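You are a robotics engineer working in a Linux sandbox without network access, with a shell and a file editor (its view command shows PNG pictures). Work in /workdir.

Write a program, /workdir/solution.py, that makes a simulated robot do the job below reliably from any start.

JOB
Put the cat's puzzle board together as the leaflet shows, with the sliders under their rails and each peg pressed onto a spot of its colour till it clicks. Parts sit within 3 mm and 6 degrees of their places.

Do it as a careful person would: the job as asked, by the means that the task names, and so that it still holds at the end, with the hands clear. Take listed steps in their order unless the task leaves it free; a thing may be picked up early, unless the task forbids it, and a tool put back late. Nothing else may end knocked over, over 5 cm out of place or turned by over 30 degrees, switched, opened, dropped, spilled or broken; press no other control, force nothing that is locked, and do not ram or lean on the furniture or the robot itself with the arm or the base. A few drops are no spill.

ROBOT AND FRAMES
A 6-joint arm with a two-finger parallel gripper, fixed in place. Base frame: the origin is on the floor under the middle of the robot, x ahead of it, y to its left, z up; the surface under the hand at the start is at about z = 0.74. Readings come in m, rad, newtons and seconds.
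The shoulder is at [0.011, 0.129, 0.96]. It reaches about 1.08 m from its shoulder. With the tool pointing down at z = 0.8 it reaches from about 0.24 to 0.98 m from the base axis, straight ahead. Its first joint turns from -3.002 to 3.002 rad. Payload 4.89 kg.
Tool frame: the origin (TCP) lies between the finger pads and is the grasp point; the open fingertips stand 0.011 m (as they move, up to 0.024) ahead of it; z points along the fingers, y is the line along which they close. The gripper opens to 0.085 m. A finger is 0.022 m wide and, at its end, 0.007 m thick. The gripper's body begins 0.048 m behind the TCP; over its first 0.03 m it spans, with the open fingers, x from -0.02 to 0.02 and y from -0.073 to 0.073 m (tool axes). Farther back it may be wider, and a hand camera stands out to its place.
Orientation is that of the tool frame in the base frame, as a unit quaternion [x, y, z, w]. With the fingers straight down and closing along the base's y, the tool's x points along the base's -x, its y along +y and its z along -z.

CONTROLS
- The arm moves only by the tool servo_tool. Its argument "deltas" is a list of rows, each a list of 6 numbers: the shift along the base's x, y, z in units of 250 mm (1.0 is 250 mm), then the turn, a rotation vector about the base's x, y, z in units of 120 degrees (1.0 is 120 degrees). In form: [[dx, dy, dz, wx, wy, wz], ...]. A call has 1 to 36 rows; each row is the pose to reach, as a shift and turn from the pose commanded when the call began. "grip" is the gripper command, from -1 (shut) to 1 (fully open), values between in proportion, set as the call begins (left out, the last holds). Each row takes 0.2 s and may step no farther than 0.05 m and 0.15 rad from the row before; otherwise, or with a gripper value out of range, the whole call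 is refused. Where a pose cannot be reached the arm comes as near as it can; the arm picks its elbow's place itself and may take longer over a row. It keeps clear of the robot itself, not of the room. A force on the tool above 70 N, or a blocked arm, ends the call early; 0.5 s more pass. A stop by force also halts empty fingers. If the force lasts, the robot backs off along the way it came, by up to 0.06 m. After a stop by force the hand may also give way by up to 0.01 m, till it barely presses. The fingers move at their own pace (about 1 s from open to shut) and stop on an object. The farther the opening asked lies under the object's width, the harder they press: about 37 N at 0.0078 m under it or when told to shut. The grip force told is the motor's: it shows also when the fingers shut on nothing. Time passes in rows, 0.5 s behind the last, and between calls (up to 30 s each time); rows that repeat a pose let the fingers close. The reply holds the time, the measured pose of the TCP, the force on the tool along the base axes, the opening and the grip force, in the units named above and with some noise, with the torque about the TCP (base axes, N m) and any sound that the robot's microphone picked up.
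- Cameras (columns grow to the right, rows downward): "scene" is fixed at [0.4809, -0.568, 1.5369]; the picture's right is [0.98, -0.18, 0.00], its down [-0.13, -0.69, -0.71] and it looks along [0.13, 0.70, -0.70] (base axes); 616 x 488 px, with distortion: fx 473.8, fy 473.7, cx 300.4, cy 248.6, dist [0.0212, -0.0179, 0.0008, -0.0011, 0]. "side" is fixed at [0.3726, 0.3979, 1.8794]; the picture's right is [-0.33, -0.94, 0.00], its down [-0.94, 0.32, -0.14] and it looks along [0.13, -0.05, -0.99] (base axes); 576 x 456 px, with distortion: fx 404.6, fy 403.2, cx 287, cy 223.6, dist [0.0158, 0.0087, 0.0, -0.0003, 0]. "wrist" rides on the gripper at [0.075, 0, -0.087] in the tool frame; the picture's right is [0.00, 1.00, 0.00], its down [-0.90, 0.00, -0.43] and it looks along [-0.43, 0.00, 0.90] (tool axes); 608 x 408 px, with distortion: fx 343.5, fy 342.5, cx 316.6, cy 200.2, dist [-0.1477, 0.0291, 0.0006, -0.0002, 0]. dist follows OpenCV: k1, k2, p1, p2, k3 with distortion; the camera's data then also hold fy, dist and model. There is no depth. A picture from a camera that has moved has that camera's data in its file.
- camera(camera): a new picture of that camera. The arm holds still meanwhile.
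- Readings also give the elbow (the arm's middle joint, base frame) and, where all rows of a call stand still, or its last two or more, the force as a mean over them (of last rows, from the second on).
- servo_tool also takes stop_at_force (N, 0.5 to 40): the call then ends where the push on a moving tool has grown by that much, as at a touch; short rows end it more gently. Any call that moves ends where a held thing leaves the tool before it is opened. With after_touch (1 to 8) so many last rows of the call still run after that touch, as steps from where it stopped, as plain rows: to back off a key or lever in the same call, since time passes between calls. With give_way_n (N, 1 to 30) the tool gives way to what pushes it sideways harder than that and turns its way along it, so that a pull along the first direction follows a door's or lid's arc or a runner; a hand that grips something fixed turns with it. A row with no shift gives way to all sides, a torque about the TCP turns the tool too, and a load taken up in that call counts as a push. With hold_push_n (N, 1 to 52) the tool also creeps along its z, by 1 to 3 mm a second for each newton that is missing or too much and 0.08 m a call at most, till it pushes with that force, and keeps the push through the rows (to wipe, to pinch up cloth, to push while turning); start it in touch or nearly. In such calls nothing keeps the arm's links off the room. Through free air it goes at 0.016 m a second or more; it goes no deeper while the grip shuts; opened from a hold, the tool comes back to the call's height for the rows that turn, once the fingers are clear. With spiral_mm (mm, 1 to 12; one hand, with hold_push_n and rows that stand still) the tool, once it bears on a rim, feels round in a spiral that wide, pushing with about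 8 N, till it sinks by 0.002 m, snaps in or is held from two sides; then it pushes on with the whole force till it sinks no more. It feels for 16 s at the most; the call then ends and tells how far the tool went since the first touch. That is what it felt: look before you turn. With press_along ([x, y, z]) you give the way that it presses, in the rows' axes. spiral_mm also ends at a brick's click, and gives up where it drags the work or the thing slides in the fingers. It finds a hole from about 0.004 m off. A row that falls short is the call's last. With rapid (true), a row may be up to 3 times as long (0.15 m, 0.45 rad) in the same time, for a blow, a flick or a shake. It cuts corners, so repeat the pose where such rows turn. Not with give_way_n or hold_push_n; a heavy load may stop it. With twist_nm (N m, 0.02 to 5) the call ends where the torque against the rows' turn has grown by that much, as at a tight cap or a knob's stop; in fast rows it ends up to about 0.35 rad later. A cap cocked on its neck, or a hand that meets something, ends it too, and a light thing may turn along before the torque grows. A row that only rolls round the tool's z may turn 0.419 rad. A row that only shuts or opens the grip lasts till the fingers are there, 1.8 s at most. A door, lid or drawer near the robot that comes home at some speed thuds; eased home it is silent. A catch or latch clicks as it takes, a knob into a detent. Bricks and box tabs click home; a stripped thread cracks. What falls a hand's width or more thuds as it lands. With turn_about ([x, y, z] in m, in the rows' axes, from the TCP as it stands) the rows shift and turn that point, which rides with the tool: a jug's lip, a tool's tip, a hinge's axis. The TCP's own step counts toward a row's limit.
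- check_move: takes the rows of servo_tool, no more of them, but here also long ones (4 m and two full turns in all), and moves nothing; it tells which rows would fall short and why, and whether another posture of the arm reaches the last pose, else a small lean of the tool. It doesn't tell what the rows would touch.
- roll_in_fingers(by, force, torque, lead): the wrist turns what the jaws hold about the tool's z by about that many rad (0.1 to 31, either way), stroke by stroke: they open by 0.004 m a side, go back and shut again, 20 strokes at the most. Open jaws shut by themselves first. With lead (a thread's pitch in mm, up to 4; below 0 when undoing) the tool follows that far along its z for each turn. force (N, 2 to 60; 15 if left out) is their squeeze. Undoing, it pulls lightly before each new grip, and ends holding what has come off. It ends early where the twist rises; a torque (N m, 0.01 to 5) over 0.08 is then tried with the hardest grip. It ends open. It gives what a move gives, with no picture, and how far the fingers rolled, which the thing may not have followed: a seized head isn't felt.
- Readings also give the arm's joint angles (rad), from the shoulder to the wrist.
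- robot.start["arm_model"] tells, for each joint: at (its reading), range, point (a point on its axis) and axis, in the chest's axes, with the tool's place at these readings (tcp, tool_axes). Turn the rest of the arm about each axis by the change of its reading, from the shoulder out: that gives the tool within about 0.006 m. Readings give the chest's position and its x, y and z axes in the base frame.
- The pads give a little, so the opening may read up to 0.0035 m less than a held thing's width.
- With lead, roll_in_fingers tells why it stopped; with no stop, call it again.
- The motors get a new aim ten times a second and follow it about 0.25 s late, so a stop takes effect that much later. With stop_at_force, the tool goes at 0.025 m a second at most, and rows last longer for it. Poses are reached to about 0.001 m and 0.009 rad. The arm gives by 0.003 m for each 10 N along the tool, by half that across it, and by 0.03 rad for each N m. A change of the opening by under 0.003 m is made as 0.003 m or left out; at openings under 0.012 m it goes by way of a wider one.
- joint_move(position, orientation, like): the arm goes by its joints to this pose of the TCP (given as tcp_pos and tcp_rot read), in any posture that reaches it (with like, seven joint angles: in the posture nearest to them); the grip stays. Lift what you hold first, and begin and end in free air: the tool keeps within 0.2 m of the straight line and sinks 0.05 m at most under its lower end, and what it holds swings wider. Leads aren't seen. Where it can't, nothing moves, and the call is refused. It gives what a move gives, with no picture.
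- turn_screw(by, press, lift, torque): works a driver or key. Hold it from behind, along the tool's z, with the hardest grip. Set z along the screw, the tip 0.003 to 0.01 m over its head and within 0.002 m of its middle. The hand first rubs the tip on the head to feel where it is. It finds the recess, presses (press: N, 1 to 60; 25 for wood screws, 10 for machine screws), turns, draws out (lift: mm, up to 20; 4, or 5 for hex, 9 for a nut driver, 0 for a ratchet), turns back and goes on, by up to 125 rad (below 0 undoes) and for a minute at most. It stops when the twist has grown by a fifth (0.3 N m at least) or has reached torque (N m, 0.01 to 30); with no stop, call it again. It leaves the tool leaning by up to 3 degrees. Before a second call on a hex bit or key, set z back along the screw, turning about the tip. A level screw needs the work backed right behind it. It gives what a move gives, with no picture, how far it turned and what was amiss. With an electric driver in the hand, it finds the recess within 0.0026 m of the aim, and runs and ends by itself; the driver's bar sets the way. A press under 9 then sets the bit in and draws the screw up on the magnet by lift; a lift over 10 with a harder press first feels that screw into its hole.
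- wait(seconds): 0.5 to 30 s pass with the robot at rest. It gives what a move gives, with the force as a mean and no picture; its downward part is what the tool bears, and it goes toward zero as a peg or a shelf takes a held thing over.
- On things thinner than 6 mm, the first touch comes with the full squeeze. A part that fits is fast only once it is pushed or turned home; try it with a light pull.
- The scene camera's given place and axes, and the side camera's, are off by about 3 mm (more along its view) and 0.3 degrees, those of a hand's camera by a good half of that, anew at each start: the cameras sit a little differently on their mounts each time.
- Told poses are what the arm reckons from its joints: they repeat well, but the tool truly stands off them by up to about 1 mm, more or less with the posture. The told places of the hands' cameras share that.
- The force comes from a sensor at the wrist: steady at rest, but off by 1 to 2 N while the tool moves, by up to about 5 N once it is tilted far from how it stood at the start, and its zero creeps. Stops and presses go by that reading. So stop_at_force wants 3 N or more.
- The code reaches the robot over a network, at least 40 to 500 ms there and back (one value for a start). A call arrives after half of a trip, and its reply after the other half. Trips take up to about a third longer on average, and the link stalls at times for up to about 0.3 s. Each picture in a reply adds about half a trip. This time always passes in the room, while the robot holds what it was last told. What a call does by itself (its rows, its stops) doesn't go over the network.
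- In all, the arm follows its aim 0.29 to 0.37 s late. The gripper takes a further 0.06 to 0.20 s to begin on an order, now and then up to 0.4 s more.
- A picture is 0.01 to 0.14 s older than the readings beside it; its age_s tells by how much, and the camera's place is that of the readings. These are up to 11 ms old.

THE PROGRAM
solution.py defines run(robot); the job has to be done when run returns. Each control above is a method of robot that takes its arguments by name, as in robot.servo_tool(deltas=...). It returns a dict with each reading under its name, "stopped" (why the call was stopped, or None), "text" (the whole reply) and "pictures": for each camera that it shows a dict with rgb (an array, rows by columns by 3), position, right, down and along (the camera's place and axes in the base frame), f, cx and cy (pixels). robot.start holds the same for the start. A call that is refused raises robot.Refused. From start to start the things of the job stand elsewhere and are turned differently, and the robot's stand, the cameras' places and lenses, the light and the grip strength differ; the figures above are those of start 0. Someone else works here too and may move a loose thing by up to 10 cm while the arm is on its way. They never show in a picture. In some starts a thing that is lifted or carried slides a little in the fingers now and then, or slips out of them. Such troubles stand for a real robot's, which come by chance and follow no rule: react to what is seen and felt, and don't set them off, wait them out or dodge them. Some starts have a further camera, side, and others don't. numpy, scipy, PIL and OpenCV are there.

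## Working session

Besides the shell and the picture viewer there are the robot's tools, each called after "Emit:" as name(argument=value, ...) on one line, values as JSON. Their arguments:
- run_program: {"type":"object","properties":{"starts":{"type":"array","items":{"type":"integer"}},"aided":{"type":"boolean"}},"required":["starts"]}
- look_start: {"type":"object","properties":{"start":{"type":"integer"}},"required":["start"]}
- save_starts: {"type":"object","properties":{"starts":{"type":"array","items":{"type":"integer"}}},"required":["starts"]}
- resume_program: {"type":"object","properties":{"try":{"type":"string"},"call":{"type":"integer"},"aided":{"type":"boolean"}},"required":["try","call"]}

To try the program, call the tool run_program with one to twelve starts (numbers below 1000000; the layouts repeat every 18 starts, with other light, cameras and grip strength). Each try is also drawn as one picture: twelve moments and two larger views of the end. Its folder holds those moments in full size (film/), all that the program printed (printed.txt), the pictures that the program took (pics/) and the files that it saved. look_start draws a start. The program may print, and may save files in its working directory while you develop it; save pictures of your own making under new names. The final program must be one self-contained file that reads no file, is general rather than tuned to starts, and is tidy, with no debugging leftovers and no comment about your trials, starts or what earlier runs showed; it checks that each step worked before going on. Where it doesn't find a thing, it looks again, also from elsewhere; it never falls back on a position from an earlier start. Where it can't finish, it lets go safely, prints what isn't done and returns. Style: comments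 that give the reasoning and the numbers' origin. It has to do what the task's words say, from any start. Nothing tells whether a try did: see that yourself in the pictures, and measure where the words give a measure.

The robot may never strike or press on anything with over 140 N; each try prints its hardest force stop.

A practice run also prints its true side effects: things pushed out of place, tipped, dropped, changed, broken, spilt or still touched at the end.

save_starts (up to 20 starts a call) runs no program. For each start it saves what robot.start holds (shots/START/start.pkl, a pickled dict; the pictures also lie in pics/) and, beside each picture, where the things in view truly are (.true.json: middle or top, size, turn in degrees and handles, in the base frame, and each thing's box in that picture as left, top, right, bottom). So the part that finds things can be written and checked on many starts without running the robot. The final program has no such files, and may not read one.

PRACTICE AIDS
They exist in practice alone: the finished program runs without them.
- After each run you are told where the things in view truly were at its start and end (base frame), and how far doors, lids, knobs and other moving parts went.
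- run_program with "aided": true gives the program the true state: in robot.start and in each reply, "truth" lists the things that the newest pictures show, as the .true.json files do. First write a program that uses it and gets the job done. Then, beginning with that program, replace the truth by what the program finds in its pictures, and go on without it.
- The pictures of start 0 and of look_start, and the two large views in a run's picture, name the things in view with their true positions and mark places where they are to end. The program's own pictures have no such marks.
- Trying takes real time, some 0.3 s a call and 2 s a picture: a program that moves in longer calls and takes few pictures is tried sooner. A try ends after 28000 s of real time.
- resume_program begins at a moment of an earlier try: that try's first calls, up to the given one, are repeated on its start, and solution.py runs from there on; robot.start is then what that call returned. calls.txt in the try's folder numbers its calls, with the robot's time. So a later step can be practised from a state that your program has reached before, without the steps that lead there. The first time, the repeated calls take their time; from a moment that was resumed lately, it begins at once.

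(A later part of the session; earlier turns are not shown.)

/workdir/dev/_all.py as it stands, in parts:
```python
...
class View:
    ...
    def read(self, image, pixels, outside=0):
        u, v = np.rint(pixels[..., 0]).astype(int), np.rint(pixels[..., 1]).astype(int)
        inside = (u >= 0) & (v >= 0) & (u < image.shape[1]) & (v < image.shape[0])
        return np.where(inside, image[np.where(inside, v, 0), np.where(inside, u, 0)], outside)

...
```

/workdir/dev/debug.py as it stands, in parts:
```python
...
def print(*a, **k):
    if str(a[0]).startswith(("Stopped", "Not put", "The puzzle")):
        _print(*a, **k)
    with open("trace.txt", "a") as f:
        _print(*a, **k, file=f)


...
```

```bash
cd /workdir; cat dev/rep.py; python dev/rep.py 010; cat dev/t8.py; python dev/t8.py '010'
```

```text
import os,sys,glob,re
for d in sorted(glob.glob(f'/workdir/runs/{sys.argv[1]}_start*'),key=lambda d:int(d.split('start')[1])):
    L=[l for f in ('/trace.txt','/printed.txt') if os.path.exists(d+f) for l in open(d+f).read().splitlines()]
    ts=[l for l in L if ' t=' in l]
    print('##',d.split('/')[-1],'moves',sum(l.startswith('==') for l in L),re.search(r't=\S+',ts[-1])[0] if ts else '', 'snaps',sum('heard: snap' in l for l in L),'heads',sum('# head pressed' in l for l in L))
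    cur='';n='';last=None
    for l in L:
        if l.startswith('=='): cur=l.split(' t=')[0][3:]
        m=re.match(r'  (\d+) ',l)
        if m: n=m[1]
        if l.startswith(('Setback','Stopped','Not put','The puzzle','Trace','  REFUSED')) or 'Error' in l: 
            if (cur,l)!=last: print('   ',n,cur,'|',l[:150].replace('Setback: ',''))
            last=(cur,l)
## 010_start1 moves 35 t=1246.8 snaps 6 heads 0
    203 teal peg | the teal peg has shifted in the jaws
    384 orange peg | the orange peg doesn't find its way in
    415 teal peg | the teal peg is fast to the board
    756 cover | The puzzle is put together.
## 010_start2 moves 37 t=1358.1 snaps 6 heads 0
    211 teal peg | stopped in row 10: the held thing left the tool; the commanded pose is now the measured one
    403 orange peg | the orange peg doesn't find its way in
    507 upright | the upright doesn't sit in its place
    644 cup | the jaws didn't get the cup
    701 cup | stopped in row 4: the held thing left the tool; the commanded pose is now the measured one
    763 cover | stopped in row 5: the held thing left the tool; the commanded pose is now the measured one
    805 cover | The puzzle is put together.
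## 010_start3 moves 30 t=1237.5 snaps 6 heads 0
    609 cover | The puzzle is put together.
## 010_start7 moves 36 t=1376.9 snaps 6 heads 2
    267 teal peg | the teal peg doesn't find its way in
    388 orange peg | the orange peg doesn't find its way in
    419 teal peg | the teal peg is fast to the board
    568 orange peg | the orange peg doesn't find its way in
    601 teal peg | the teal peg is fast to the board
    879 cover | The puzzle is put together.
## 010_start9 moves 32 t=1334.6 snaps 6 heads 1
    176 teal peg | the teal peg doesn't find its way in
    446 orange peg | the orange peg doesn't find its way in
    477 teal peg | the teal peg is fast to the board
    803 cover | The puzzle is put together.
## 010_start10 moves 38 t=1769.2 snaps 6 heads 1
    217 teal peg | the teal peg doesn't find its way in
    442 orange peg | the orange peg doesn't find its way in
    473 teal peg | the teal peg is fast to the board
    494 orange peg | stopped in row 2: the held thing left the tool; the commanded pose is now the measured one
    563 orange peg | stopped in row 8: the held thing left the tool; the commanded pose is now the measured one
    643 orange peg | the orange peg doesn't find its way in
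    675 teal peg | the teal peg is fast to the board
    763 orange peg | the orange peg doesn't find its way in
    998 cover | The puzzle is put together.
## 010_start11 moves 32 t=1124.9 snaps 6 heads 0
    343 orange peg | the orange peg is no longer where it was
    683 cover | The puzzle is put together.
## 010_start12 moves 31 t=1207.6 snaps 6 heads 0
    162 teal peg | the teal peg doesn't find its way in
    720 cover | The puzzle is put together.
## 010_start13 moves 33 t=1478.7 snaps 6 heads 0
    117 teal peg | the jaws didn't get the teal peg
    345 orange peg | the orange peg doesn't find its way in
    377 teal peg | the teal peg is fast to the board
    633 cup | stopped in row 7: the held thing left the tool; the commanded pose is now the measured one
    731 cover | The puzzle is put together.
## 010_start15 moves 33 t=1425.4 snaps 6 heads 0
    201 teal peg | the teal peg doesn't find its way in
    441 orange peg | stopped in row 8: the held thing left the tool; the commanded pose is now the measured one
    490 orange peg | the orange peg doesn't find its way in
    521 teal peg | the teal peg is fast to the board
    801 cover | The puzzle is put together.
## 010_start17 moves 29 t=1181.4 snaps 6 heads 0
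    340 orange peg | the orange peg doesn't find its way in
    370 teal peg | the teal peg is fast to the board
    419 orange peg | the orange peg doesn't find its way in
    720 cover | The puzzle is put together.
## 010_start18 moves 33 t=1257.5 snaps 6 heads 0
    225 teal peg | the teal peg is no longer where it was
    431 orange peg | the orange peg doesn't find its way in
    463 teal peg | the teal peg is fast to the board
    737 cover | The puzzle is put together.
from lib import *
np.set_printoptions(precision=1)
for d in sorted(glob.glob(f'/workdir/runs/{sys.argv[1]}_start*')):
    if not os.path.exists(d+'/log.pkl'): continue
    L=pickle.load(open(d+'/log.pkl','rb'))
    seen={}
    for e in L:
        for t in e['truth'] or []:
            if 'peg' in t['name'] and abs(t['foot_top_z'][0]-0.764)<0.003 and t['tilt']<30:
                c=apply(inverse(e['board']),np.array(t['centre']))/MM
                j=np.linalg.norm(np.array(STUDS)-c[:2],axis=1).argmin()
                seen[int(j)]=(t['tilt'],t['centre'][2])
    print(d[-11:],seen,[(t['name'],t['tilt']) for t in L[-1]['truth'] or [] if t['tilt'] and 'drum' not in t['name'] and 'peg' not in t['name']])
/010_start1 {1: (0, 0.781), 2: (0, 0.793)} []
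010_start10 {1: (0, 0.781), 0: (0, 0.793)} []
010_start11 {5: (0, 0.781), 2: (0, 0.793)} []
010_start12 {1: (0, 0.781), 0: (0, 0.793)} []
010_start13 {1: (0, 0.781), 4: (0, 0.793)} []
010_start15 {3: (0, 0.781), 0: (0, 0.793)} []
010_start17 {5: (0, 0.781), 0: (0, 0.793)} []
010_start18 {5: (0, 0.781), 2: (0, 0.793)} []
/010_start2 {5: (0, 0.781), 0: (0, 0.793)} []
/010_start3 {1: (0, 0.781), 0: (1, 0.793)} []
/010_start7 {3: (0, 0.783), 2: (0, 0.793)} []
/010_start9 {3: (1, 0.781), 4: (0, 0.793)} []
```

```bash
cd /workdir; cat dev/tr.py; python dev/tr.py 010_start1 335 440 | cut -c1-230
```

```text
import sys,re,os,glob
d=glob.glob(f'/workdir/runs/{sys.argv[1]}')[0];a,b=int(sys.argv[2]),int(sys.argv[3]);n=0
f=d+'/trace.txt' if os.path.exists(d+'/trace.txt') else d+'/printed.txt'
for l in open(f).read().splitlines():
    m=re.match(r'  (\d+) ',l)
    if m: n=int(m[1])
    if a<=n<=b and l.strip() and '# presence' not in l and not re.match(r'  # new .* 0\.[0-5]\d? \S+ \S+$',l):
        l=re.sub(r'mean force: \[.*?\]','',l);l=re.sub(r'; the commanded pose.*','',l);l=l.replace('the force on the tool changed by as much as was asked','FORCE').replace('it sank and bears again, or is held from two sides','SANK').replace('stopped in row','row').replace('the tool went since the first touch','went').replace("'stop_at_force'",'saf').replace("'",'')
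        l=re.sub(r'\s+',' ',l)
        if len(sys.argv)>4 and (not re.search(sys.argv[4],l)): continue
        print(l[:220] if m or len(sys.argv)<=4 else f'({n}) '+l[:200])
 335 t=570.6 rows 1 {grip: -0.25} p=[762.8 -64.5 817.5] F=[1.0, 0.1, 0.4] o=32.5/0.1 
 336 t=571.7 rows 2 p=[ 744.4 -109.1 786.6] F=[0.6, 0.2, -0.8] o=32.5/0.0 
 337 t=573.2 rows 4 {saf: 7} p=[ 744.2 -109. 766.7] F=[1.3, 0.0, -0.1] o=32.5/0.1 
 338 t=574.8 rows 1 {grip: -1.0} p=[ 744.2 -109. 766.6] F=[1.0, -0.2, 0.2] o=21.6/43.6 
 339 t=575.9 rows 2 p=[ 743.8 -109.2 798.8] F=[0.9, -0.2, -0.3] o=21.6/44.0 
 340 t=581.0 rows 22 p=[ 738.6 -140.7 811.9] F=[-2.2, 1.2, -0.4] o=21.6/43.5 
 341 t=582.4 rows 3 p=[ 738. -146.1 808. ] F=[-2.9, 1.5, -0.7] o=21.6/43.4 
 342 t=583.5 rows 2 p=[ 738. -146. 798.3] F=[-2.8, 1.4, 0.0] o=21.6/43.9 
 343 picture
 # TRUE held orange peg d=[-136.3 163.4 -48.6] in tool [ 149. 122.5 -102. ] tilt 94 for 0
 344 t=586.5 rows 8 {saf: 5} p=[ 737.7 -146. 768.9] F=[-3.5, 1.2, 1.1] o=21.6/43.7 row 8: FORCE
 # down d=[-0. -0.4 0.2] r=[-0. -0. -0.]
 345 t=587.9 rows 1 {grip: -0.21} p=[ 737.7 -146. 768.8] F=[-3.3, 1.5, 0.3] o=33.3/0.1 
 346 t=589.0 rows 2 p=[ 737.7 -146.2 793.5] F=[-2.9, 1.4, -0.5] o=33.3/0.2 
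== orange peg t=589.0 call 346 cost 0.1 w 21 tilt 0>0 last True at [ 754. -150. 740.]
 347 t=590.9 rows 3 p=[ 737.8 -145.7 863.9] F=[-2.8, 1.2, 0.0] o=33.3/0.1 
 348 t=594.4 rows 14 {grip: 1.0} p=[ 753.9 -149.5 871.8] F=[-0.5, -0.2, 0.5] o=84.8/0.0 
 349 t=595.5 rows 2 p=[ 754.3 -149.9 849.8] F=[-0.2, -0.1, 0.1] o=84.8/0.0 
 350 picture
 # pick orange peg d=[ 0.6 -0.9 0. ] r=[0. 0. 0.]
 351 t=597.6 rows 1 {grip: -0.27} p=[ 754.3 -149.9 850. ] F=[-0.3, -0.2, 0.2] o=31.1/0.0 
 352 t=598.5 rows 1 p=[ 754.8 -150.7 824.4] F=[-0.2, 0.3, 0.7] o=31.1/0.0 
 353 t=601.1 rows 9 {saf: 7} p=[ 754.6 -151.1 780.6] F=[0.2, 0.0, 1.2] o=31.1/0.1 
 354 t=602.4 rows 1 {grip: -1.0} p=[ 754.5 -151. 780.7] F=[0.2, 0.1, 1.5] o=20.7/43.7 
 355 t=603.5 rows 2 p=[ 754.7 -150.9 812.7] F=[-0.7, 0.6, -0.1] o=20.7/43.6 
 356 t=608.5 rows 21 p=[810. 239.4 879.7] F=[-0.3, 0.3, 1.3] o=20.7/44.3 
 357 t=609.8 rows 3 p=[809.9 239.3 844. ] F=[-0.6, 0.3, 0.4] o=20.7/44.3 
 358 picture
 # TRUE held orange peg d=[-191.9 -226.4 -82.3] in tool [292.1 52.4 82.3] tilt 94 for 0
 # board d=[-0.3 -0.1 0. ] r=[ 0. 0. -0.] 0.99 129.0
 # held d=[-0.3 -0.1 0.4] r=[-0.2 0.1 -0. ] 0.94 0.14 0.22 -0.41
 359 t=611.0 rows 1 p=[809.9 239.3 844. ] F=[-0.6, 0.6, 0.6] o=20.7/43.9 
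 360 t=613.2 rows 10 {saf: 5} p=[809.9 238.9 814. ] F=[-0.7, -0.1, 1.0] o=20.7/44.1 row 8: FORCE
 # touch d=[-0.4 -0.3 9.7] r=[ 0. -0. 0.]
 361 t=614.4 rows 2 p=[810.8 237.5 819.2] F=[-0.3, 0.7, 0.1] o=20.7/44.1 
 362 t=615.7 rows 5 {saf: 5} p=[810.9 237.5 814.4] F=[-0.1, 0.2, 0.8] o=20.7/44.3 row 3: FORCE
 # touch d=[ 0.6 -1.7 10.1] r=[ 0. -0. 0.]
 363 t=616.8 rows 2 p=[811.2 238.7 819.5] F=[0.2, 0.1, 0.3] o=20.7/43.9 
 364 t=618.0 rows 6 {saf: 5} p=[810.1 239. 814.1] F=[-0.8, 0.2, 0.5] o=20.7/43.7 row 3: FORCE
 # touch d=[-0.2 -0.2 9.8] r=[ 0. -0. 0.]
 365 t=619.2 rows 2 p=[813.2 239.2 818.9] F=[-0.6, 0.5, -0.3] o=20.7/43.9 
 366 t=620.4 rows 5 {saf: 5} p=[813.1 240. 814.5] F=[0.0, 0.9, 1.2] o=20.7/44.2 row 3: FORCE
 # touch d=[ 2.8 0.8 10.2] r=[ 0. -0. 0.]
 367 t=621.6 rows 2 p=[810.3 240.5 819.7] F=[-0.2, -0.1, -0.3] o=20.7/43.8 
 368 t=623.0 rows 6 {saf: 5} p=[810.8 240.3 813.2] F=[0.4, -0.4, 1.3] o=20.7/43.8 row 4: FORCE
 # touch d=[0.5 1.1 8.9] r=[ 0. -0. 0.]
 369 t=624.1 rows 2 p=[808.4 240.3 818.1] F=[-0.2, 0.5, 0.3] o=20.7/43.2 
 370 t=625.3 rows 5 {saf: 5} p=[808.2 240.3 814.8] F=[0.3, 0.3, 1.3] o=20.7/43.7 row 3: FORCE
 # touch d=[-2.1 1.1 10.5] r=[ 0. -0. 0.]
 371 t=626.4 rows 2 p=[809.1 238.7 819.4] F=[-0.8, 0.2, 0.1] o=20.7/43.6 
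 372 t=627.8 rows 6 {saf: 5} p=[808.9 238.6 814.8] F=[0.3, -0.2, 1.1] o=20.7/43.7 row 4: FORCE
 # touch d=[-1.4 -0.6 10.5] r=[ 0. -0. 0.]
 373 t=628.9 rows 2 p=[811.5 236.7 819.5] F=[0.2, 0.7, 0.5] o=20.7/43.7 
 374 t=630.2 rows 6 {saf: 5} p=[811.5 236.7 814.5] F=[0.1, 0.5, 0.9] o=20.7/43.9 row 4: FORCE
 # touch d=[ 1.2 -2.5 10.2] r=[ 0. -0. 0.]
 375 t=631.3 rows 2 p=[813.7 239.3 818.9] F=[-0.3, -0.3, -0.2] o=20.7/43.9 
 376 t=632.8 rows 6 {saf: 5} p=[813.6 239.2 814.3] F=[0.1, 0.1, 0.8] o=20.7/43.7 row 4: FORCE
 # touch d=[ 3.3 -0. 10. ] r=[ 0. -0. 0.]
 377 t=633.9 rows 2 p=[811. 241.2 819.5] F=[0.4, 0.6, 0.4] o=20.4/44.0 
 378 t=635.0 rows 6 {saf: 5} p=[811.1 241.7 816.6] F=[0.2, 0.3, 0.6] o=20.4/43.8 row 3: FORCE
 # touch d=[ 0.8 2.5 12.3] r=[ 0. -0. 0.]
 379 t=636.1 rows 2 p=[809.1 241.2 822. ] F=[-0.6, 0.1, 0.3] o=20.4/43.7 
 380 t=637.5 rows 6 {saf: 5} p=[808.7 241.5 817.2] F=[-0.3, 0.6, 0.6] o=20.4/44.1 row 4: FORCE
 # touch d=[-1.6 2.3 12.9] r=[ 0. -0. 0.]
 381 t=638.6 rows 2 p=[808.2 238.9 822.2] F=[-0.2, 0.3, 0.6] o=20.4/44.5 
 382 t=639.9 rows 6 {saf: 5} p=[808.1 239.1 817.4] F=[-0.8, 0.4, 1.2] o=20.4/43.7 row 4: FORCE
 # touch d=[-2.2 -0.1 13.1] r=[ 0. -0. 0.]
 383 t=641.0 rows 2 p=[808.1 236.8 822.1] F=[-0.4, 0.5, 0.4] o=20.4/43.9 
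 384 t=642.3 rows 6 {saf: 5} p=[808.4 236.7 817.6] F=[-0.3, 0.3, 0.9] o=20.4/43.5 row 4: FORCE
 # touch d=[-1.9 -2.5 13.3] r=[ 0. -0. 0.]
Setback: the orange peg doesnt find its way in
 385 t=644.0 rows 5 {saf: 4} p=[808.2 236.8 837.1] F=[-0.2, -0.2, 0.1] o=20.4/43.7 
 386 t=645.8 rows 5 p=[808.9 236.8 937.3] F=[-0.3, 0.1, 0.3] o=20.4/44.0 
 387 t=647.7 rows 6 p=[776.8 49.3 942.4] F=[0.1, 0.3, -0.4] o=19.9/44.1 
 388 picture
 # TRUE held orange peg d=[-158.6 -36.3 -181.1] in tool [110.6 119.3 181.1] tilt 94 for 0
 389 t=651.5 rows 14 p=[750.5 130.9 942.1] F=[-0.1, 0.3, 0.4] o=19.9/43.6 
 390 picture
 # TRUE held orange peg d=[-132.5 -118.1 -180.8] in tool [ 70.5 -163. 180.8] tilt 94 for 0
 391 t=655.0 rows 13 p=[829. 163.3 941.9] F=[0.4, 0.3, 0.5] o=19.9/43.7 
 392 picture
 # TRUE held orange peg d=[-211.2 -150.3 -180.6] in tool [-213.2 -147.4 180.6] tilt 94 for 0
 # board d=[ 0.2 -0. 0. ] r=[0. 0. 0.1] 0.91 643.0
 # judge stop pin d=[ 0.3 0.2 -0.1] r=[-0. -0. -0.] 0.79 -0.12
 # judge blue slider d=[ 0.5 -2.3 0. ] r=[0. 0. 0.] 0.71 0.47
 # judge yellow slider d=[ 0.6 -0. 0. ] r=[0. 0. 0.] 0.81 0.65
 # judge red slider d=[ 0.6 -0.3 0. ] r=[0. 0. 0.] 0.95 0.64
 393 t=659.8 rows 17 p=[622.3 125.8 812.3] F=[-0.6, -0.2, -0.1] o=19.9/43.8 
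 394 t=660.9 rows 2 p=[622.5 125.8 810.3] F=[0.2, 0.0, 0.2] o=19.9/43.9 
 395 picture
 # TRUE held orange peg d=[ -4.4 -113. -49. ] in tool [ 4.4 -113. 49. ] tilt 94 for 0
 396 t=663.2 rows 10 {saf: 5} p=[621.8 125.4 786.4] F=[0.3, 0.8, 1.7] o=19.9/43.5 row 7: FORCE
 # down d=[-0.3 -0.4 6.1] r=[ 0. -0. -0.]
 397 t=664.5 rows 1 {grip: -0.25} p=[621.8 125.4 786.4] F=[0.2, 0.7, 1.1] o=31.6/0.0 
 398 t=665.6 rows 2 p=[622. 125.5 811.3] F=[-0.3, 0.4, 0.1] o=31.6/0.0 
 399 t=666.8 rows 2 p=[621.7 125.3 863.7] F=[-0.1, 0.5, 0.0] o=31.6/0.0 
 400 t=669.3 rows 9 {grip: 1.0} p=[777.2 182.7 942.1] F=[0.3, 0.3, 1.0] o=85.1/0.1 
 401 picture
 402 t=673.0 rows 14 {grip: 1.0} p=[751.8 263.7 942.3] F=[-0.3, -0.1, 0.5] o=85.1/0.1 
 403 picture
 404 t=676.6 rows 13 {grip: 1.0} p=[829.6 295.8 941.7] F=[-1.0, -0.3, 0.0] o=85.1/0.0 
 405 picture
 # board d=[0.1 0.1 0. ] r=[ 0. 0. -0.1] 0.99 604.0
 # judge blue slider d=[ 0.4 -0.6 0. ] r=[0. 0. 0.] 0.94 0.37
 # judge yellow slider d=[ 0.4 -0. 0. ] r=[0. 0. 0.] 0.91 0.36
 # judge red slider d=[1.5 3.2 0. ] r=[0. 0. 0.] 0.82 1.53
== teal peg t=676.6 call 405 cost 0.3 w 22 tilt 0>0 last True at [810. 128. 764.]
 406 t=682.0 rows 12 {grip: 1.0} p=[810.1 128.5 866.1] F=[0.3, 0.8, 0.5] o=85.1/0.1 
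 407 picture
 # pick teal peg d=[ 0.1 0.1 -0. ] r=[ 0. -0. -0.]
 408 t=684.0 rows 1 {grip: -0.25} p=[810.1 128.3 865.9] F=[0.4, 0.8, 0.4] o=31.9/0.1 
 409 t=685.1 rows 2 p=[809.9 128.3 822.6] F=[-0.6, 0.3, 0.5] o=31.9/0.0 
 410 t=687.0 rows 6 {saf: 7} p=[810.2 128.1 796.3] F=[0.2, 0.1, 0.3] o=31.9/0.1 
 411 t=688.5 rows 1 {grip: -1.0} p=[810.3 128.1 796.3] F=[0.3, 0.4, 0.7] o=21.6/43.7 
 412 t=689.6 rows 5 {saf: 4} p=[809.9 128.2 796.4] F=[-1.9, 0.7, 0.0] o=21.6/43.9 row 2: FORCE
 413 t=690.5 rows 1 p=[809.9 128.2 796.4] F=[-1.8, 1.0, 0.1] o=21.6/44.2 
 414 t=691.8 rows 1 {grip: -0.21} p=[810.8 128.5 796.5] F=[-0.5, 0.1, 0.6] o=33.6/0.1 
 415 t=693.0 rows 2 p=[810.5 128.8 821.3] F=[-0.6, 0.5, 1.1] o=33.6/0.0 
Setback: the teal peg is fast to the board
 416 t=694.7 rows 5 p=[810.5 128.3 921.8] F=[-0.6, 0.8, -0.1] o=33.6/0.0 
 417 t=696.4 rows 5 {grip: 1.0} p=[781.9 160.9 941.8] F=[0.2, 0.5, 0.5] o=84.8/0.1 
 418 picture
 419 t=700.2 rows 14 {grip: 1.0} p=[748.8 83.2 942.6] F=[0.3, 0.6, 0.0] o=84.8/0.1 
 420 picture
 421 t=703.7 rows 13 {grip: 1.0} p=[823.6 43.2 941.6] F=[-0.2, 0.6, 0.4] o=84.8/0.2 
 422 picture
 # board d=[-0.4 0.1 0. ] r=[0. 0. 0.1] 0.99 928.0
 # judge stop pin d=[0.6 0. 0. ] r=[-0. -0. 0.] 0.72 0.02
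 # judge blue slider d=[ 0. -0. 0.] r=[0. 0. 0.] 0.83 0.01
 # judge yellow slider d=[ 1. -0. 0.] r=[0. 0. 0.] 0.84 0.96
 # judge red slider d=[ 1. -0.9 0. ] r=[0. 0. 0.] 0.91 1.04
 423 t=705.4 rows 2 {grip: 1.0} p=[826.4 67.8 941.8] F=[-0.5, -0.2, -0.3] o=84.8/0.1 
 424 picture
 425 t=708.9 rows 13 {grip: 1.0} p=[751.7 107.3 941.8] F=[-0.5, -0.1, 0.0] o=84.8/0.1 
 426 picture
 427 t=712.6 rows 14 {grip: 1.0} p=[784.3 186.2 942.1] F=[-0.6, 0.1, 1.0] o=84.8/0.0 
 428 picture
 # board d=[-0.1 -0. 0. ] r=[ 0. 0. -0.] 0.98 913.0
 # judge stop pin d=[ 0.7 -0.2 -0. ] r=[-0. -0. -0.] 0.7 -0.04
 # judge blue slider d=[0.2 0.9 0. ] r=[0. 0. 0.] 0.81 0.16
 # judge yellow slider d=[ 0.9 -0. 0. ] r=[0. 0. 0.] 0.72 0.94
 # judge red slider d=[1. 0.1 0. ] r=[0. 0. 0.] 0.94 1.0
== orange peg t=712.6 call 428 cost 0.1 w 21 tilt 0>0 last True at [619. 125. 740.]
 429 t=716.9 rows 11 {grip: 1.0} p=[619. 124.5 851.3] F=[0.0, 0.3, 0.1] o=84.8/0.0 
 430 picture
 # pick orange peg d=[0.6 0.4 0. ] r=[0. 0. 0.]
 431 t=719.0 rows 1 {grip: -0.27} p=[619.1 124.6 851.2] F=[0.4, 0.1, 0.1] o=31.1/0.0 
 432 t=719.9 rows 1 p=[619.6 126. 824.9] F=[0.2, 0.0, 0.6] o=31.1/0.1 
 433 t=722.4 rows 9 {saf: 7} p=[619.5 125.2 780.6] F=[-0.8, 0.3, 0.8] o=31.1/0.0 
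 434 t=724.0 rows 1 {grip: -1.0} p=[619.5 125.1 780.6] F=[-0.8, 0.2, 0.8] o=20.7/43.9 
 435 t=725.1 rows 2 p=[619.4 125.3 812.9] F=[0.2, 0.4, -0.1] o=20.7/44.0 
 436 t=728.0 rows 11 p=[809.4 239.5 856.9] F=[-0.6, 0.4, 0.5] o=20.7/43.5 
 437 t=729.2 rows 2 p=[809.5 239.4 843. ] F=[0.0, 0.2, 0.3] o=20.7/43.6 
 438 picture
 # TRUE held orange peg d=[-191.6 -226.2 -81.4] in tool [-100.2 -279. 81.4] tilt 94 for 0
 # board d=[ 0.4 -0.3 0. ] r=[ 0. 0. -0.] 1.0 61.0
 # held d=[0.2 0.1 0.1] r=[ 0. -0. 0.] 0.94 -0.06 0.19 -0.05
 439 t=730.3 rows 1 p=[809.5 239.4 843.2] F=[0.0, 0.1, 0.4] o=20.7/43.8 
 440 t=732.7 rows 10 {saf: 5} p=[809.4 239.3 810.9] F=[0.6, 1.2, -2.5] o=20.7/43.9 row 9: FORCE
 # touch d=[-0.2 0.2 6.4] r=[-0. 0. 0.]
```

```bash
cd /workdir; grep -n -A22 '^  392 picture' runs/010_start1/trace.txt | cut -c1-200; python - <<'E'
import glob,re
import numpy as np
for d in sorted(glob.glob('/workdir/runs/010_start*')):
    L=open(d+'/trace.txt').read().splitlines()
    cur=None;rows=[]
    for l in L:
        if l.startswith('=='):
            if cur and rows and ('peg' in cur): print(d[-7:],cur[3:14],held,' '.join(rows))
            cur=l;rows=[];held=''
        m=re.match(r'  # held\s+d=.*\] ([\d.]+) (\S+) (\S+) (\S+)',l)
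        if m: held=m[1]
        m=re.match(r'  # touch\s+d=\[(.*?)\]',l)
        if m:
            v=[float(x) for x in m[1].split()]; rows.append('(%.1f,%.1f|%.0f)'%tuple(v))
        if l.startswith('  # pressed'): rows.append(l[4:18])
E
```

```text
649:  392 picture
650-  # TRUE held orange peg d=[-211.2 -150.3 -180.6] in tool [-213.2 -147.4  180.6] tilt 94 for 0
651-  # board  d=[ 0.2 -0.   0. ] r=[0.  0.  0.1] 0.91 643.0
652-  # presence teal peg [ 0. 62. 38.]
653-  # presence teal peg [100. 100.]
654-  # presence stop pin [100. 100.]
655-  # judge stop pin d=[ 0.3  0.2 -0.1] r=[-0. -0. -0.] 0.79 -0.12
656-  # presence blue slider [100.  89.]
657-  # judge blue slider d=[ 0.5 -2.3  0. ] r=[0. 0. 0.] 0.71 0.47
658-  # presence yellow slider [ 97.  94. 100.]
659-  # judge yellow slider d=[ 0.6 -0.   0. ] r=[0. 0. 0.] 0.81 0.65
660-  # presence red slider [ 97. 100.]
661-  # judge red slider d=[ 0.6 -0.3  0. ] r=[0. 0. 0.] 0.95 0.64
662-  # presence teal peg [100.]
663-  # presence teal peg [ 0. 62. 38.]
664-  393 t=659.8 rows 17  p=[622.3 125.8 812.3] F=[-0.6, -0.2, -0.1] o=19.9/43.8 
665-  394 t=660.9 rows 2  p=[622.5 125.8 810.3] F=[0.2, 0.0, 0.2] o=19.9/43.9 
666-  395 picture
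667-  # TRUE held orange peg d=[  -4.4 -113.   -49. ] in tool [   4.4 -113.    49. ] tilt 94 for 0
668-  396 t=663.2 rows 10 {'stop_at_force': 5} p=[621.8 125.4 786.4] F=[0.3, 0.8, 1.7] o=19.9/43.5 stopped in row 7: the force on the tool changed by as much as was asked; the commanded pose now lies 
669-  # down  d=[-0.3 -0.4  6.1] r=[ 0. -0. -0.]
670-  397 t=664.5 rows 1 {'grip': -0.25} p=[621.8 125.4 786.4] F=[0.2, 0.7, 1.1] o=31.6/0.0 mean force: [0.32, 0.7, 0.96]
671-  398 t=665.6 rows 2  p=[622.  125.5 811.3] F=[-0.3, 0.4, 0.1] o=31.6/0.0 
_start1 teal peg t= 1.0 (0.1,0.5|6) pressed True d
_start1 teal peg t= 0.98 (0.5,0.0|7) pressed True d
_start1 teal peg t= 1.0 (0.5,0.4|6) pressed True d
_start1 orange peg  0.94 (-0.4,-0.3|10) (0.6,-1.7|10) (-0.2,-0.2|10) (2.8,0.8|10) (0.5,1.1|9) (-2.1,1.1|10) (-1.4,-0.6|10) (1.2,-2.5|10) (3.3,-0.0|10) (0.8,2.5|12) (-1.6,2.3|13) (-2.2,-0.1|13) (-1.9,-2.5|13)
_start1 orange peg  0.94 (-0.2,0.2|6) pressed True d
_start1 orange peg  0.96 (-0.8,0.3|10) (0.5,-1.3|10) (1.3,-1.0|10) (1.5,0.5|10) (0.3,1.7|6) pressed True d
_start1 orange peg  0.96 (0.2,0.1|6) pressed True d
start10 teal peg t= 1.0 (0.1,-0.4|6) pressed True d
start10 teal peg t= 1.0 (0.2,-0.7|9) (-0.6,-0.8|9) (1.9,-0.9|10) (1.2,0.9|10) (0.1,1.5|10) (-1.7,1.0|10) (-1.0,-0.6|9) (1.3,-3.0|10) (3.1,0.3|10) (1.2,2.5|10) (-2.1,2.2|9) (-2.1,0.1|9) (-1.5,-2.6|9)
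start10 teal peg t= 1.0 (-0.1,-0.9|9) (0.1,-0.8|9) (1.4,-1.4|10) (1.8,1.1|10) (-0.4,1.5|10) (-1.7,1.1|10) (-1.0,-0.6|10) (1.4,-2.2|8) (3.0,-0.3|10) (0.9,1.9|10) (-1.6,2.5|10) (-1.9,-0.0|10) (-2.6,-2.3|10)
start10 teal peg t= 1.0 (0.2,-0.1|9) (-0.3,-0.8|6) pressed True d
start10 teal peg t= 1.0 (0.1,-0.6|6) pressed True d
start10 orange peg  1.0 (-0.1,-0.2|9) (-0.1,-0.8|10) (0.5,-0.5|10) (2.8,0.2|10) (-0.5,2.4|10) (-1.6,-0.2|10) (-1.6,-0.2|10) (1.4,-2.4|10) (2.8,0.5|10) (1.0,2.1|10) (-1.3,2.0|10) (-2.6,0.4|10) (-1.3,-2.3|10)
start10 orange peg  0.94 (-0.2,0.3|10) (0.7,-1.6|10) (0.8,-1.2|10) (0.6,0.4|10) (0.7,2.2|10) (-0.8,1.7|9) (-1.9,-2.2|11) (1.1,-1.9|11) (3.1,-0.2|10) (1.6,2.7|10) (-1.4,2.5|6) pressed False 
start10 orange peg  0.89 (-0.2,-0.4|10) (0.5,-1.6|10) (1.1,-0.6|10) (2.3,0.6|10) (-0.5,1.8|10) (-1.1,0.5|10) (-1.5,-0.8|10) (1.5,-2.4|10) (2.6,0.3|10) (1.8,2.2|11) (-1.5,2.5|11) (-2.9,-0.1|10) (-1.8,-2.5|10)
start10 orange peg  0.76 (-0.2,0.4|8) pressed True d
start10 orange peg  0.96 (-0.2,-0.2|10) (0.5,-1.3|9) (0.6,-1.2|10) (1.8,1.4|11) (-0.4,1.7|11) (-1.1,0.6|11) (-1.9,-0.6|11) (2.1,-3.1|10) (2.4,0.3|10) (1.9,2.3|10) (-1.7,2.8|10) (-3.0,-0.0|11) (-1.1,-2.7|10)
start10 orange peg  1.0 (0.1,-0.2|7) pressed True d
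start11 teal peg t= 0.91 (-0.3,0.2|10) (-0.1,-1.4|10) (1.9,-0.9|10) (1.0,0.9|10) (0.2,1.8|10) (-1.6,0.4|9) (-0.8,-1.2|8) pressed True d
start11 teal peg t= 1.0 (-0.1,-0.4|8) (-0.2,-0.8|6) pressed True d
start11 teal peg t= 1.0 (-0.3,-0.7|10) (-0.4,-1.1|10) (1.8,-0.9|10) (1.4,0.6|10) (-0.1,1.8|10) (-1.2,0.9|10) (-0.6,-1.2|6) pressed True d
start11 orange peg  1.0 (-0.5,0.0|9) (0.3,-2.3|10) (0.9,0.2|10) (2.1,0.7|10) (0.1,0.8|6) pressed True d
start11 orange peg  0.83 (-0.7,-0.5|10) (-0.2,-1.3|9) (2.5,-0.4|10) (1.6,0.4|10) (-0.3,1.2|10) (-1.7,1.1|10) (-0.6,-0.4|7) pressed True d
start11 orange peg  0.94 (-0.5,-0.5|10) (-0.0,-1.2|7) pressed True d
start12 teal peg t= 0.98 (0.6,0.2|9) (-0.2,-1.7|10) (0.7,-0.8|9) (1.5,0.4|10) (0.4,1.7|10) (-1.6,0.5|10) (-1.4,-0.0|10) (0.9,-2.4|9) (3.5,-0.3|10) (1.2,2.0|10) (-0.6,3.2|10) (-3.3,0.3|10) (-1.9,-2.8|9)
start12 teal peg t= 1.0 (0.4,-0.2|6) pressed True d
start12 teal peg t= 1.0 (-0.2,0.3|10) (-0.3,-2.1|10) (1.2,-0.5|9) (0.8,-0.3|9) (1.2,2.2|9) (-1.3,1.4|9) (-1.4,-1.0|9) (1.1,-3.2|9) (2.5,-0.3|9) (2.0,2.9|10) (-1.7,2.5|10) (-2.8,0.7|10) (-1.4,-3.1|10)
start12 teal peg t= 0.98 (0.3,-0.2|6) pressed True d
start12 teal peg t= 1.0 (0.4,-0.3|6) pressed True d
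start12 orange peg  0.92 (0.7,0.1|6) pressed True d
start12 orange peg  0.81 (0.8,-0.1|7) pressed True d
start12 orange peg  0.85 (0.1,0.9|9) (-0.7,-2.4|10) (2.0,-1.1|10) (0.8,0.5|9) (-0.0,1.7|10) (-0.1,1.4|6) pressed True d
start13 teal peg t= 0.87 (-0.1,-0.0|7) pressed True d
start13 teal peg t= 1.0 (0.3,-0.6|7) pressed True d
start13 teal peg t= 1.0 (-0.1,-0.7|7) pressed True d
start13 orange peg  0.9 (-0.3,-0.4|10) (0.1,1.6|10) (-0.9,1.1|10) (-1.6,-0.9|11) (0.0,-1.2|11) (0.9,-1.6|11) (1.6,1.1|10) (-0.9,2.9|10) (-2.6,-0.2|10) (-2.1,-2.7|10) (1.0,-2.4|10) (2.6,0.2|10) (2.2,2.1|10)
start13 orange peg  0.94 (-0.1,0.7|10) (0.1,1.7|9) (-1.3,0.6|11) (-1.3,-0.8|11) (0.0,-2.2|11) (2.0,-0.6|11) (0.6,0.9|10) (-0.1,1.9|7) pressed True d
start13 orange peg  0.82 (-0.1,-0.5|7) pressed True d
start13 orange peg  0.79 (-0.2,-0.3|7) pressed True d
start15 teal peg t= 0.85 (0.7,-0.3|10) (-0.6,-0.9|10) (0.8,-1.0|9) (2.0,0.4|10) (-0.1,1.6|10) (-1.0,0.8|10) (-2.0,-0.5|10) (1.8,-3.0|9) (2.1,-0.2|10) (2.0,2.6|10) (-1.5,2.3|10) (-2.6,0.5|9) (-1.6,-2.5|9)
start15 teal peg t= 1.0 (0.8,-0.0|6) pressed True d
start15 teal peg t= 0.87 (0.7,0.5|6) pressed True d
start15 teal peg t= 0.91 (0.7,0.5|10) (-1.2,-1.9|10) (1.8,-1.1|10) (0.8,0.3|9) (0.6,1.0|6) pressed True d
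start15 orange peg  0.9 (0.5,-0.2|10) (-0.6,-1.3|10) (1.4,-1.5|11) (1.8,1.5|12) (-0.1,1.5|11) (-1.0,1.1|11) (-1.0,-2.1|7) pressed True d
start15 orange peg  0.9 (0.7,-0.1|9) (-0.8,-1.4|13) (1.7,-1.3|12) (1.6,1.1|10) (1.1,1.3|12) (-2.4,1.0|13) (-1.5,-0.4|13) (1.3,-2.6|13) (3.0,-0.1|13) (2.0,2.4|12) (-1.8,2.5|13) (-3.0,0.2|13) (-1.2,-2.2|13)
start15 orange peg  0.88 (0.4,0.1|7) pressed True d
start15 orange peg  0.84 (0.4,0.2|6) pressed True d
start17 teal peg t= 1.0 (0.5,-0.7|7) pressed True d
start17 teal peg t= 0.85 (-0.2,-0.0|10) (0.2,-2.2|10) (0.1,-0.4|9) (2.2,-0.2|10) (0.6,1.8|10) (-2.1,1.9|10) (-0.2,-0.5|6) pressed True d
start17 teal peg t= 1.0 (-0.3,-0.5|9) (0.1,-0.6|10) (1.0,-0.7|8) pressed True d
start17 orange peg  0.98 (-0.2,-0.1|10) (-0.2,-2.4|10) (2.0,-0.6|10) (1.5,0.6|10) (0.5,1.1|7) pressed True d
start17 orange peg  0.91 (0.2,0.1|9) (-0.3,-1.8|10) (0.2,-0.1|10) (1.9,0.2|10) (1.0,1.7|10) (-1.6,0.8|10) (-1.1,-0.9|11) (0.5,-2.7|10) (2.8,-0.2|10) (1.6,2.5|10) (-0.6,2.5|10) (-3.0,0.1|10) (-1.3,-1.8|10)
start17 orange peg  0.91 (0.0,0.2|10) (-0.6,-1.9|10) (1.1,-1.5|9) (2.0,0.8|10) (0.4,1.6|10) (-1.0,1.2|10) (-1.7,-0.6|10) (1.0,-3.1|10) (2.3,0.1|10) (1.8,2.5|10) (-0.2,2.4|10) (-3.4,0.2|10) (-2.2,-2.6|10)
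start17 orange peg  0.65 (-0.2,-0.0|10) (0.6,-1.7|10) (0.6,-1.9|10) (2.2,1.4|10) (0.1,1.6|8) (-0.1,1.1|7) pressed True d
start17 orange peg  0.85 (-0.5,0.2|7) pressed True d
start18 teal peg t= 1.0 (-0.3,0.4|10) (0.6,0.6|7) pressed True d
start18 teal peg t= 0.98 (-0.0,0.5|9) (-0.0,0.5|6) pressed True d
start18 teal peg t= 0.7 (-0.6,-0.2|10) (0.9,2.1|10) (-1.6,0.6|10) (-1.0,-0.1|6) pressed True d
start18 orange peg  0.75 (-0.7,-0.1|10) (-0.4,0.5|10) (-1.2,1.6|10) (-1.4,-0.7|11) (0.3,-2.2|11) (1.9,-0.3|10) (1.3,0.9|10) (-1.5,2.2|6) pressed True d
start18 orange peg  0.89 (-0.4,0.9|9) (1.2,0.1|10) (-0.6,1.1|8) (-2.7,-0.6|10) (0.4,-2.0|10) (1.1,-0.8|10) (1.7,1.2|10) (-2.2,2.3|10) (-2.2,-1.0|9) (-0.7,-2.4|9) (1.3,-2.9|9) (3.2,0.9|9) (1.2,2.4|9)
start18 orange peg  0.85 (-0.5,-0.3|9) (0.2,2.1|10) (-1.3,0.6|6) pressed True d
start18 orange peg  0.89 (-0.9,0.4|6) pressed True d
_start2 teal peg t= 0.98 (0.0,-0.4|6) pressed True d
_start2 teal peg t= 1.0 (0.9,-0.5|7) pressed True d
_start2 teal peg t= 1.0 (-0.0,-0.5|10) (0.1,-0.5|5) pressed True d
_start2 orange peg  0.91 (0.6,0.1|10) (-0.3,-1.4|7) pressed True d
_start2 orange peg  0.85 (0.5,-0.2|9) (-0.6,-1.3|10) (1.5,-0.6|11) (1.0,0.3|11) (-0.5,2.3|11) (-0.4,-0.2|10) (-2.4,-0.0|10) (1.7,-2.8|10) (2.6,0.5|10) (1.5,2.4|10) (-1.8,2.5|10) (-2.3,0.4|10) (-1.5,-2.6|10)
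_start2 orange peg  0.89 (-0.2,-0.1|8) pressed True d
_start2 orange peg  0.93 (-0.1,-0.3|6) pressed True d
_start3 teal peg t= 1.0 (0.2,0.4|7) pressed True d
_start3 teal peg t= 0.95 (0.4,0.4|6) pressed True d
_start3 teal peg t= 1.0 (0.5,0.7|6) pressed True d
_start3 orange peg  0.91 (0.4,-0.4|7) pressed True d
_start3 orange peg  0.87 (-0.0,0.1|6) pressed True d
_start3 orange peg  0.85 (0.6,-0.6|6) pressed True d
_start7 teal peg t= 0.96 (0.1,0.3|7) pressed True d
_start7 teal peg t= 1.0 (0.3,-0.0|6) pressed True d
_start7 teal peg t= 1.0 (-0.2,0.2|10) (0.1,-2.2|10) (0.8,-0.4|8) (1.1,-0.3|10) (1.1,2.0|10) (-1.4,0.8|10) (-1.3,-0.2|10) (1.3,-3.2|10) (2.9,0.1|9) (1.3,3.3|9) (-1.5,2.4|10) (-2.7,-0.2|10) (-1.6,-2.1|9)
_start7 teal peg t= 1.0 (0.2,-0.2|9) (0.5,-0.9|7) pressed False 
_start7 orange peg  0.85 (-0.5,-0.5|10) (0.3,-2.0|10) (1.4,0.2|11) (1.6,0.3|11) (-0.5,2.0|11) (-1.5,0.0|11) (-1.4,-0.9|11) (1.8,-2.6|10) (2.4,0.7|11) (1.8,1.6|11) (-1.6,2.4|11) (-2.7,0.4|11) (-1.4,-2.3|11)
_start7 orange peg  0.92 (-0.3,0.8|10) (0.8,-2.0|10) (1.7,-1.2|10) (1.7,0.8|10) (0.1,1.4|9) (-2.3,1.2|10) (-1.2,-0.7|10) (1.8,-2.7|10) (2.8,-0.6|10) (1.4,2.8|6) pressed False 
_start7 orange peg  0.91 (-0.4,0.3|10) (0.3,-2.0|11) (1.4,-0.9|11) (1.6,1.3|11) (-0.1,0.6|10) (-1.0,1.8|9) (-1.7,-1.6|11) (1.5,-2.4|11) (3.3,0.1|11) (1.0,2.1|11) (-0.9,3.0|10) (-2.9,0.2|11) (-1.4,-2.6|11)
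_start7 orange peg  0.89 (-0.6,0.4|6) pressed True d
_start7 orange peg  0.85 (-0.0,-0.2|10) (0.4,-1.3|7) pressed True d
_start9 teal peg t= 0.91 (-1.0,-0.4|10) (1.1,-1.8|10) (1.2,-0.8|10) (1.6,1.5|10) (0.4,2.0|10) (-1.1,-0.3|9) (-1.1,-0.6|9) (0.7,-2.5|10) (2.7,0.4|10) (2.0,2.1|10) (-2.1,2.4|10) (-2.8,-0.5|10) (-1.1,-2.6|10)
_start9 teal peg t= 1.0 (0.1,0.8|6) pressed True d
_start9 teal peg t= 1.0 (-0.1,-0.1|10) (0.0,-0.3|10) (1.7,-2.2|10) (1.4,1.3|10) (0.2,1.7|10) (-1.8,0.7|10) (-1.5,-0.8|9) (1.8,-2.6|10) (2.7,0.4|10) (1.5,1.7|10) (-1.6,3.4|10) (-3.1,-0.4|9) (-1.1,-3.1|9)
_start9 teal peg t= 0.95 (-0.4,-0.6|10) (0.4,-1.1|7) pressed False 
_start9 teal peg t= 1.0 (-0.2,-0.1|6) pressed True d
_start9 orange peg  0.94 (-0.3,0.5|10) (0.5,-2.4|10) (1.4,-0.7|10) (0.6,1.1|10) (0.3,1.3|10) (-1.7,0.9|10) (-0.8,-0.5|10) (1.5,-2.7|10) (2.1,0.3|10) (1.7,2.9|10) (-1.1,2.5|10) (-2.8,-0.3|10) (-2.1,-1.9|10)
_start9 orange peg  0.88 (0.7,-0.1|10) (0.5,-1.4|10) (0.7,-1.1|10) (1.0,1.1|10) (0.6,1.5|10) (-1.3,0.5|6) pressed True d
_start9 orange peg  0.82 (-0.8,-0.5|9) (1.3,-1.4|10) (0.0,-0.7|9) (2.7,0.3|10) (-0.6,2.1|10) (-1.0,0.9|10) (-0.7,-1.0|6) pressed True d
_start9 orange peg  0.9 (-0.4,-0.2|6) pressed True d
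```

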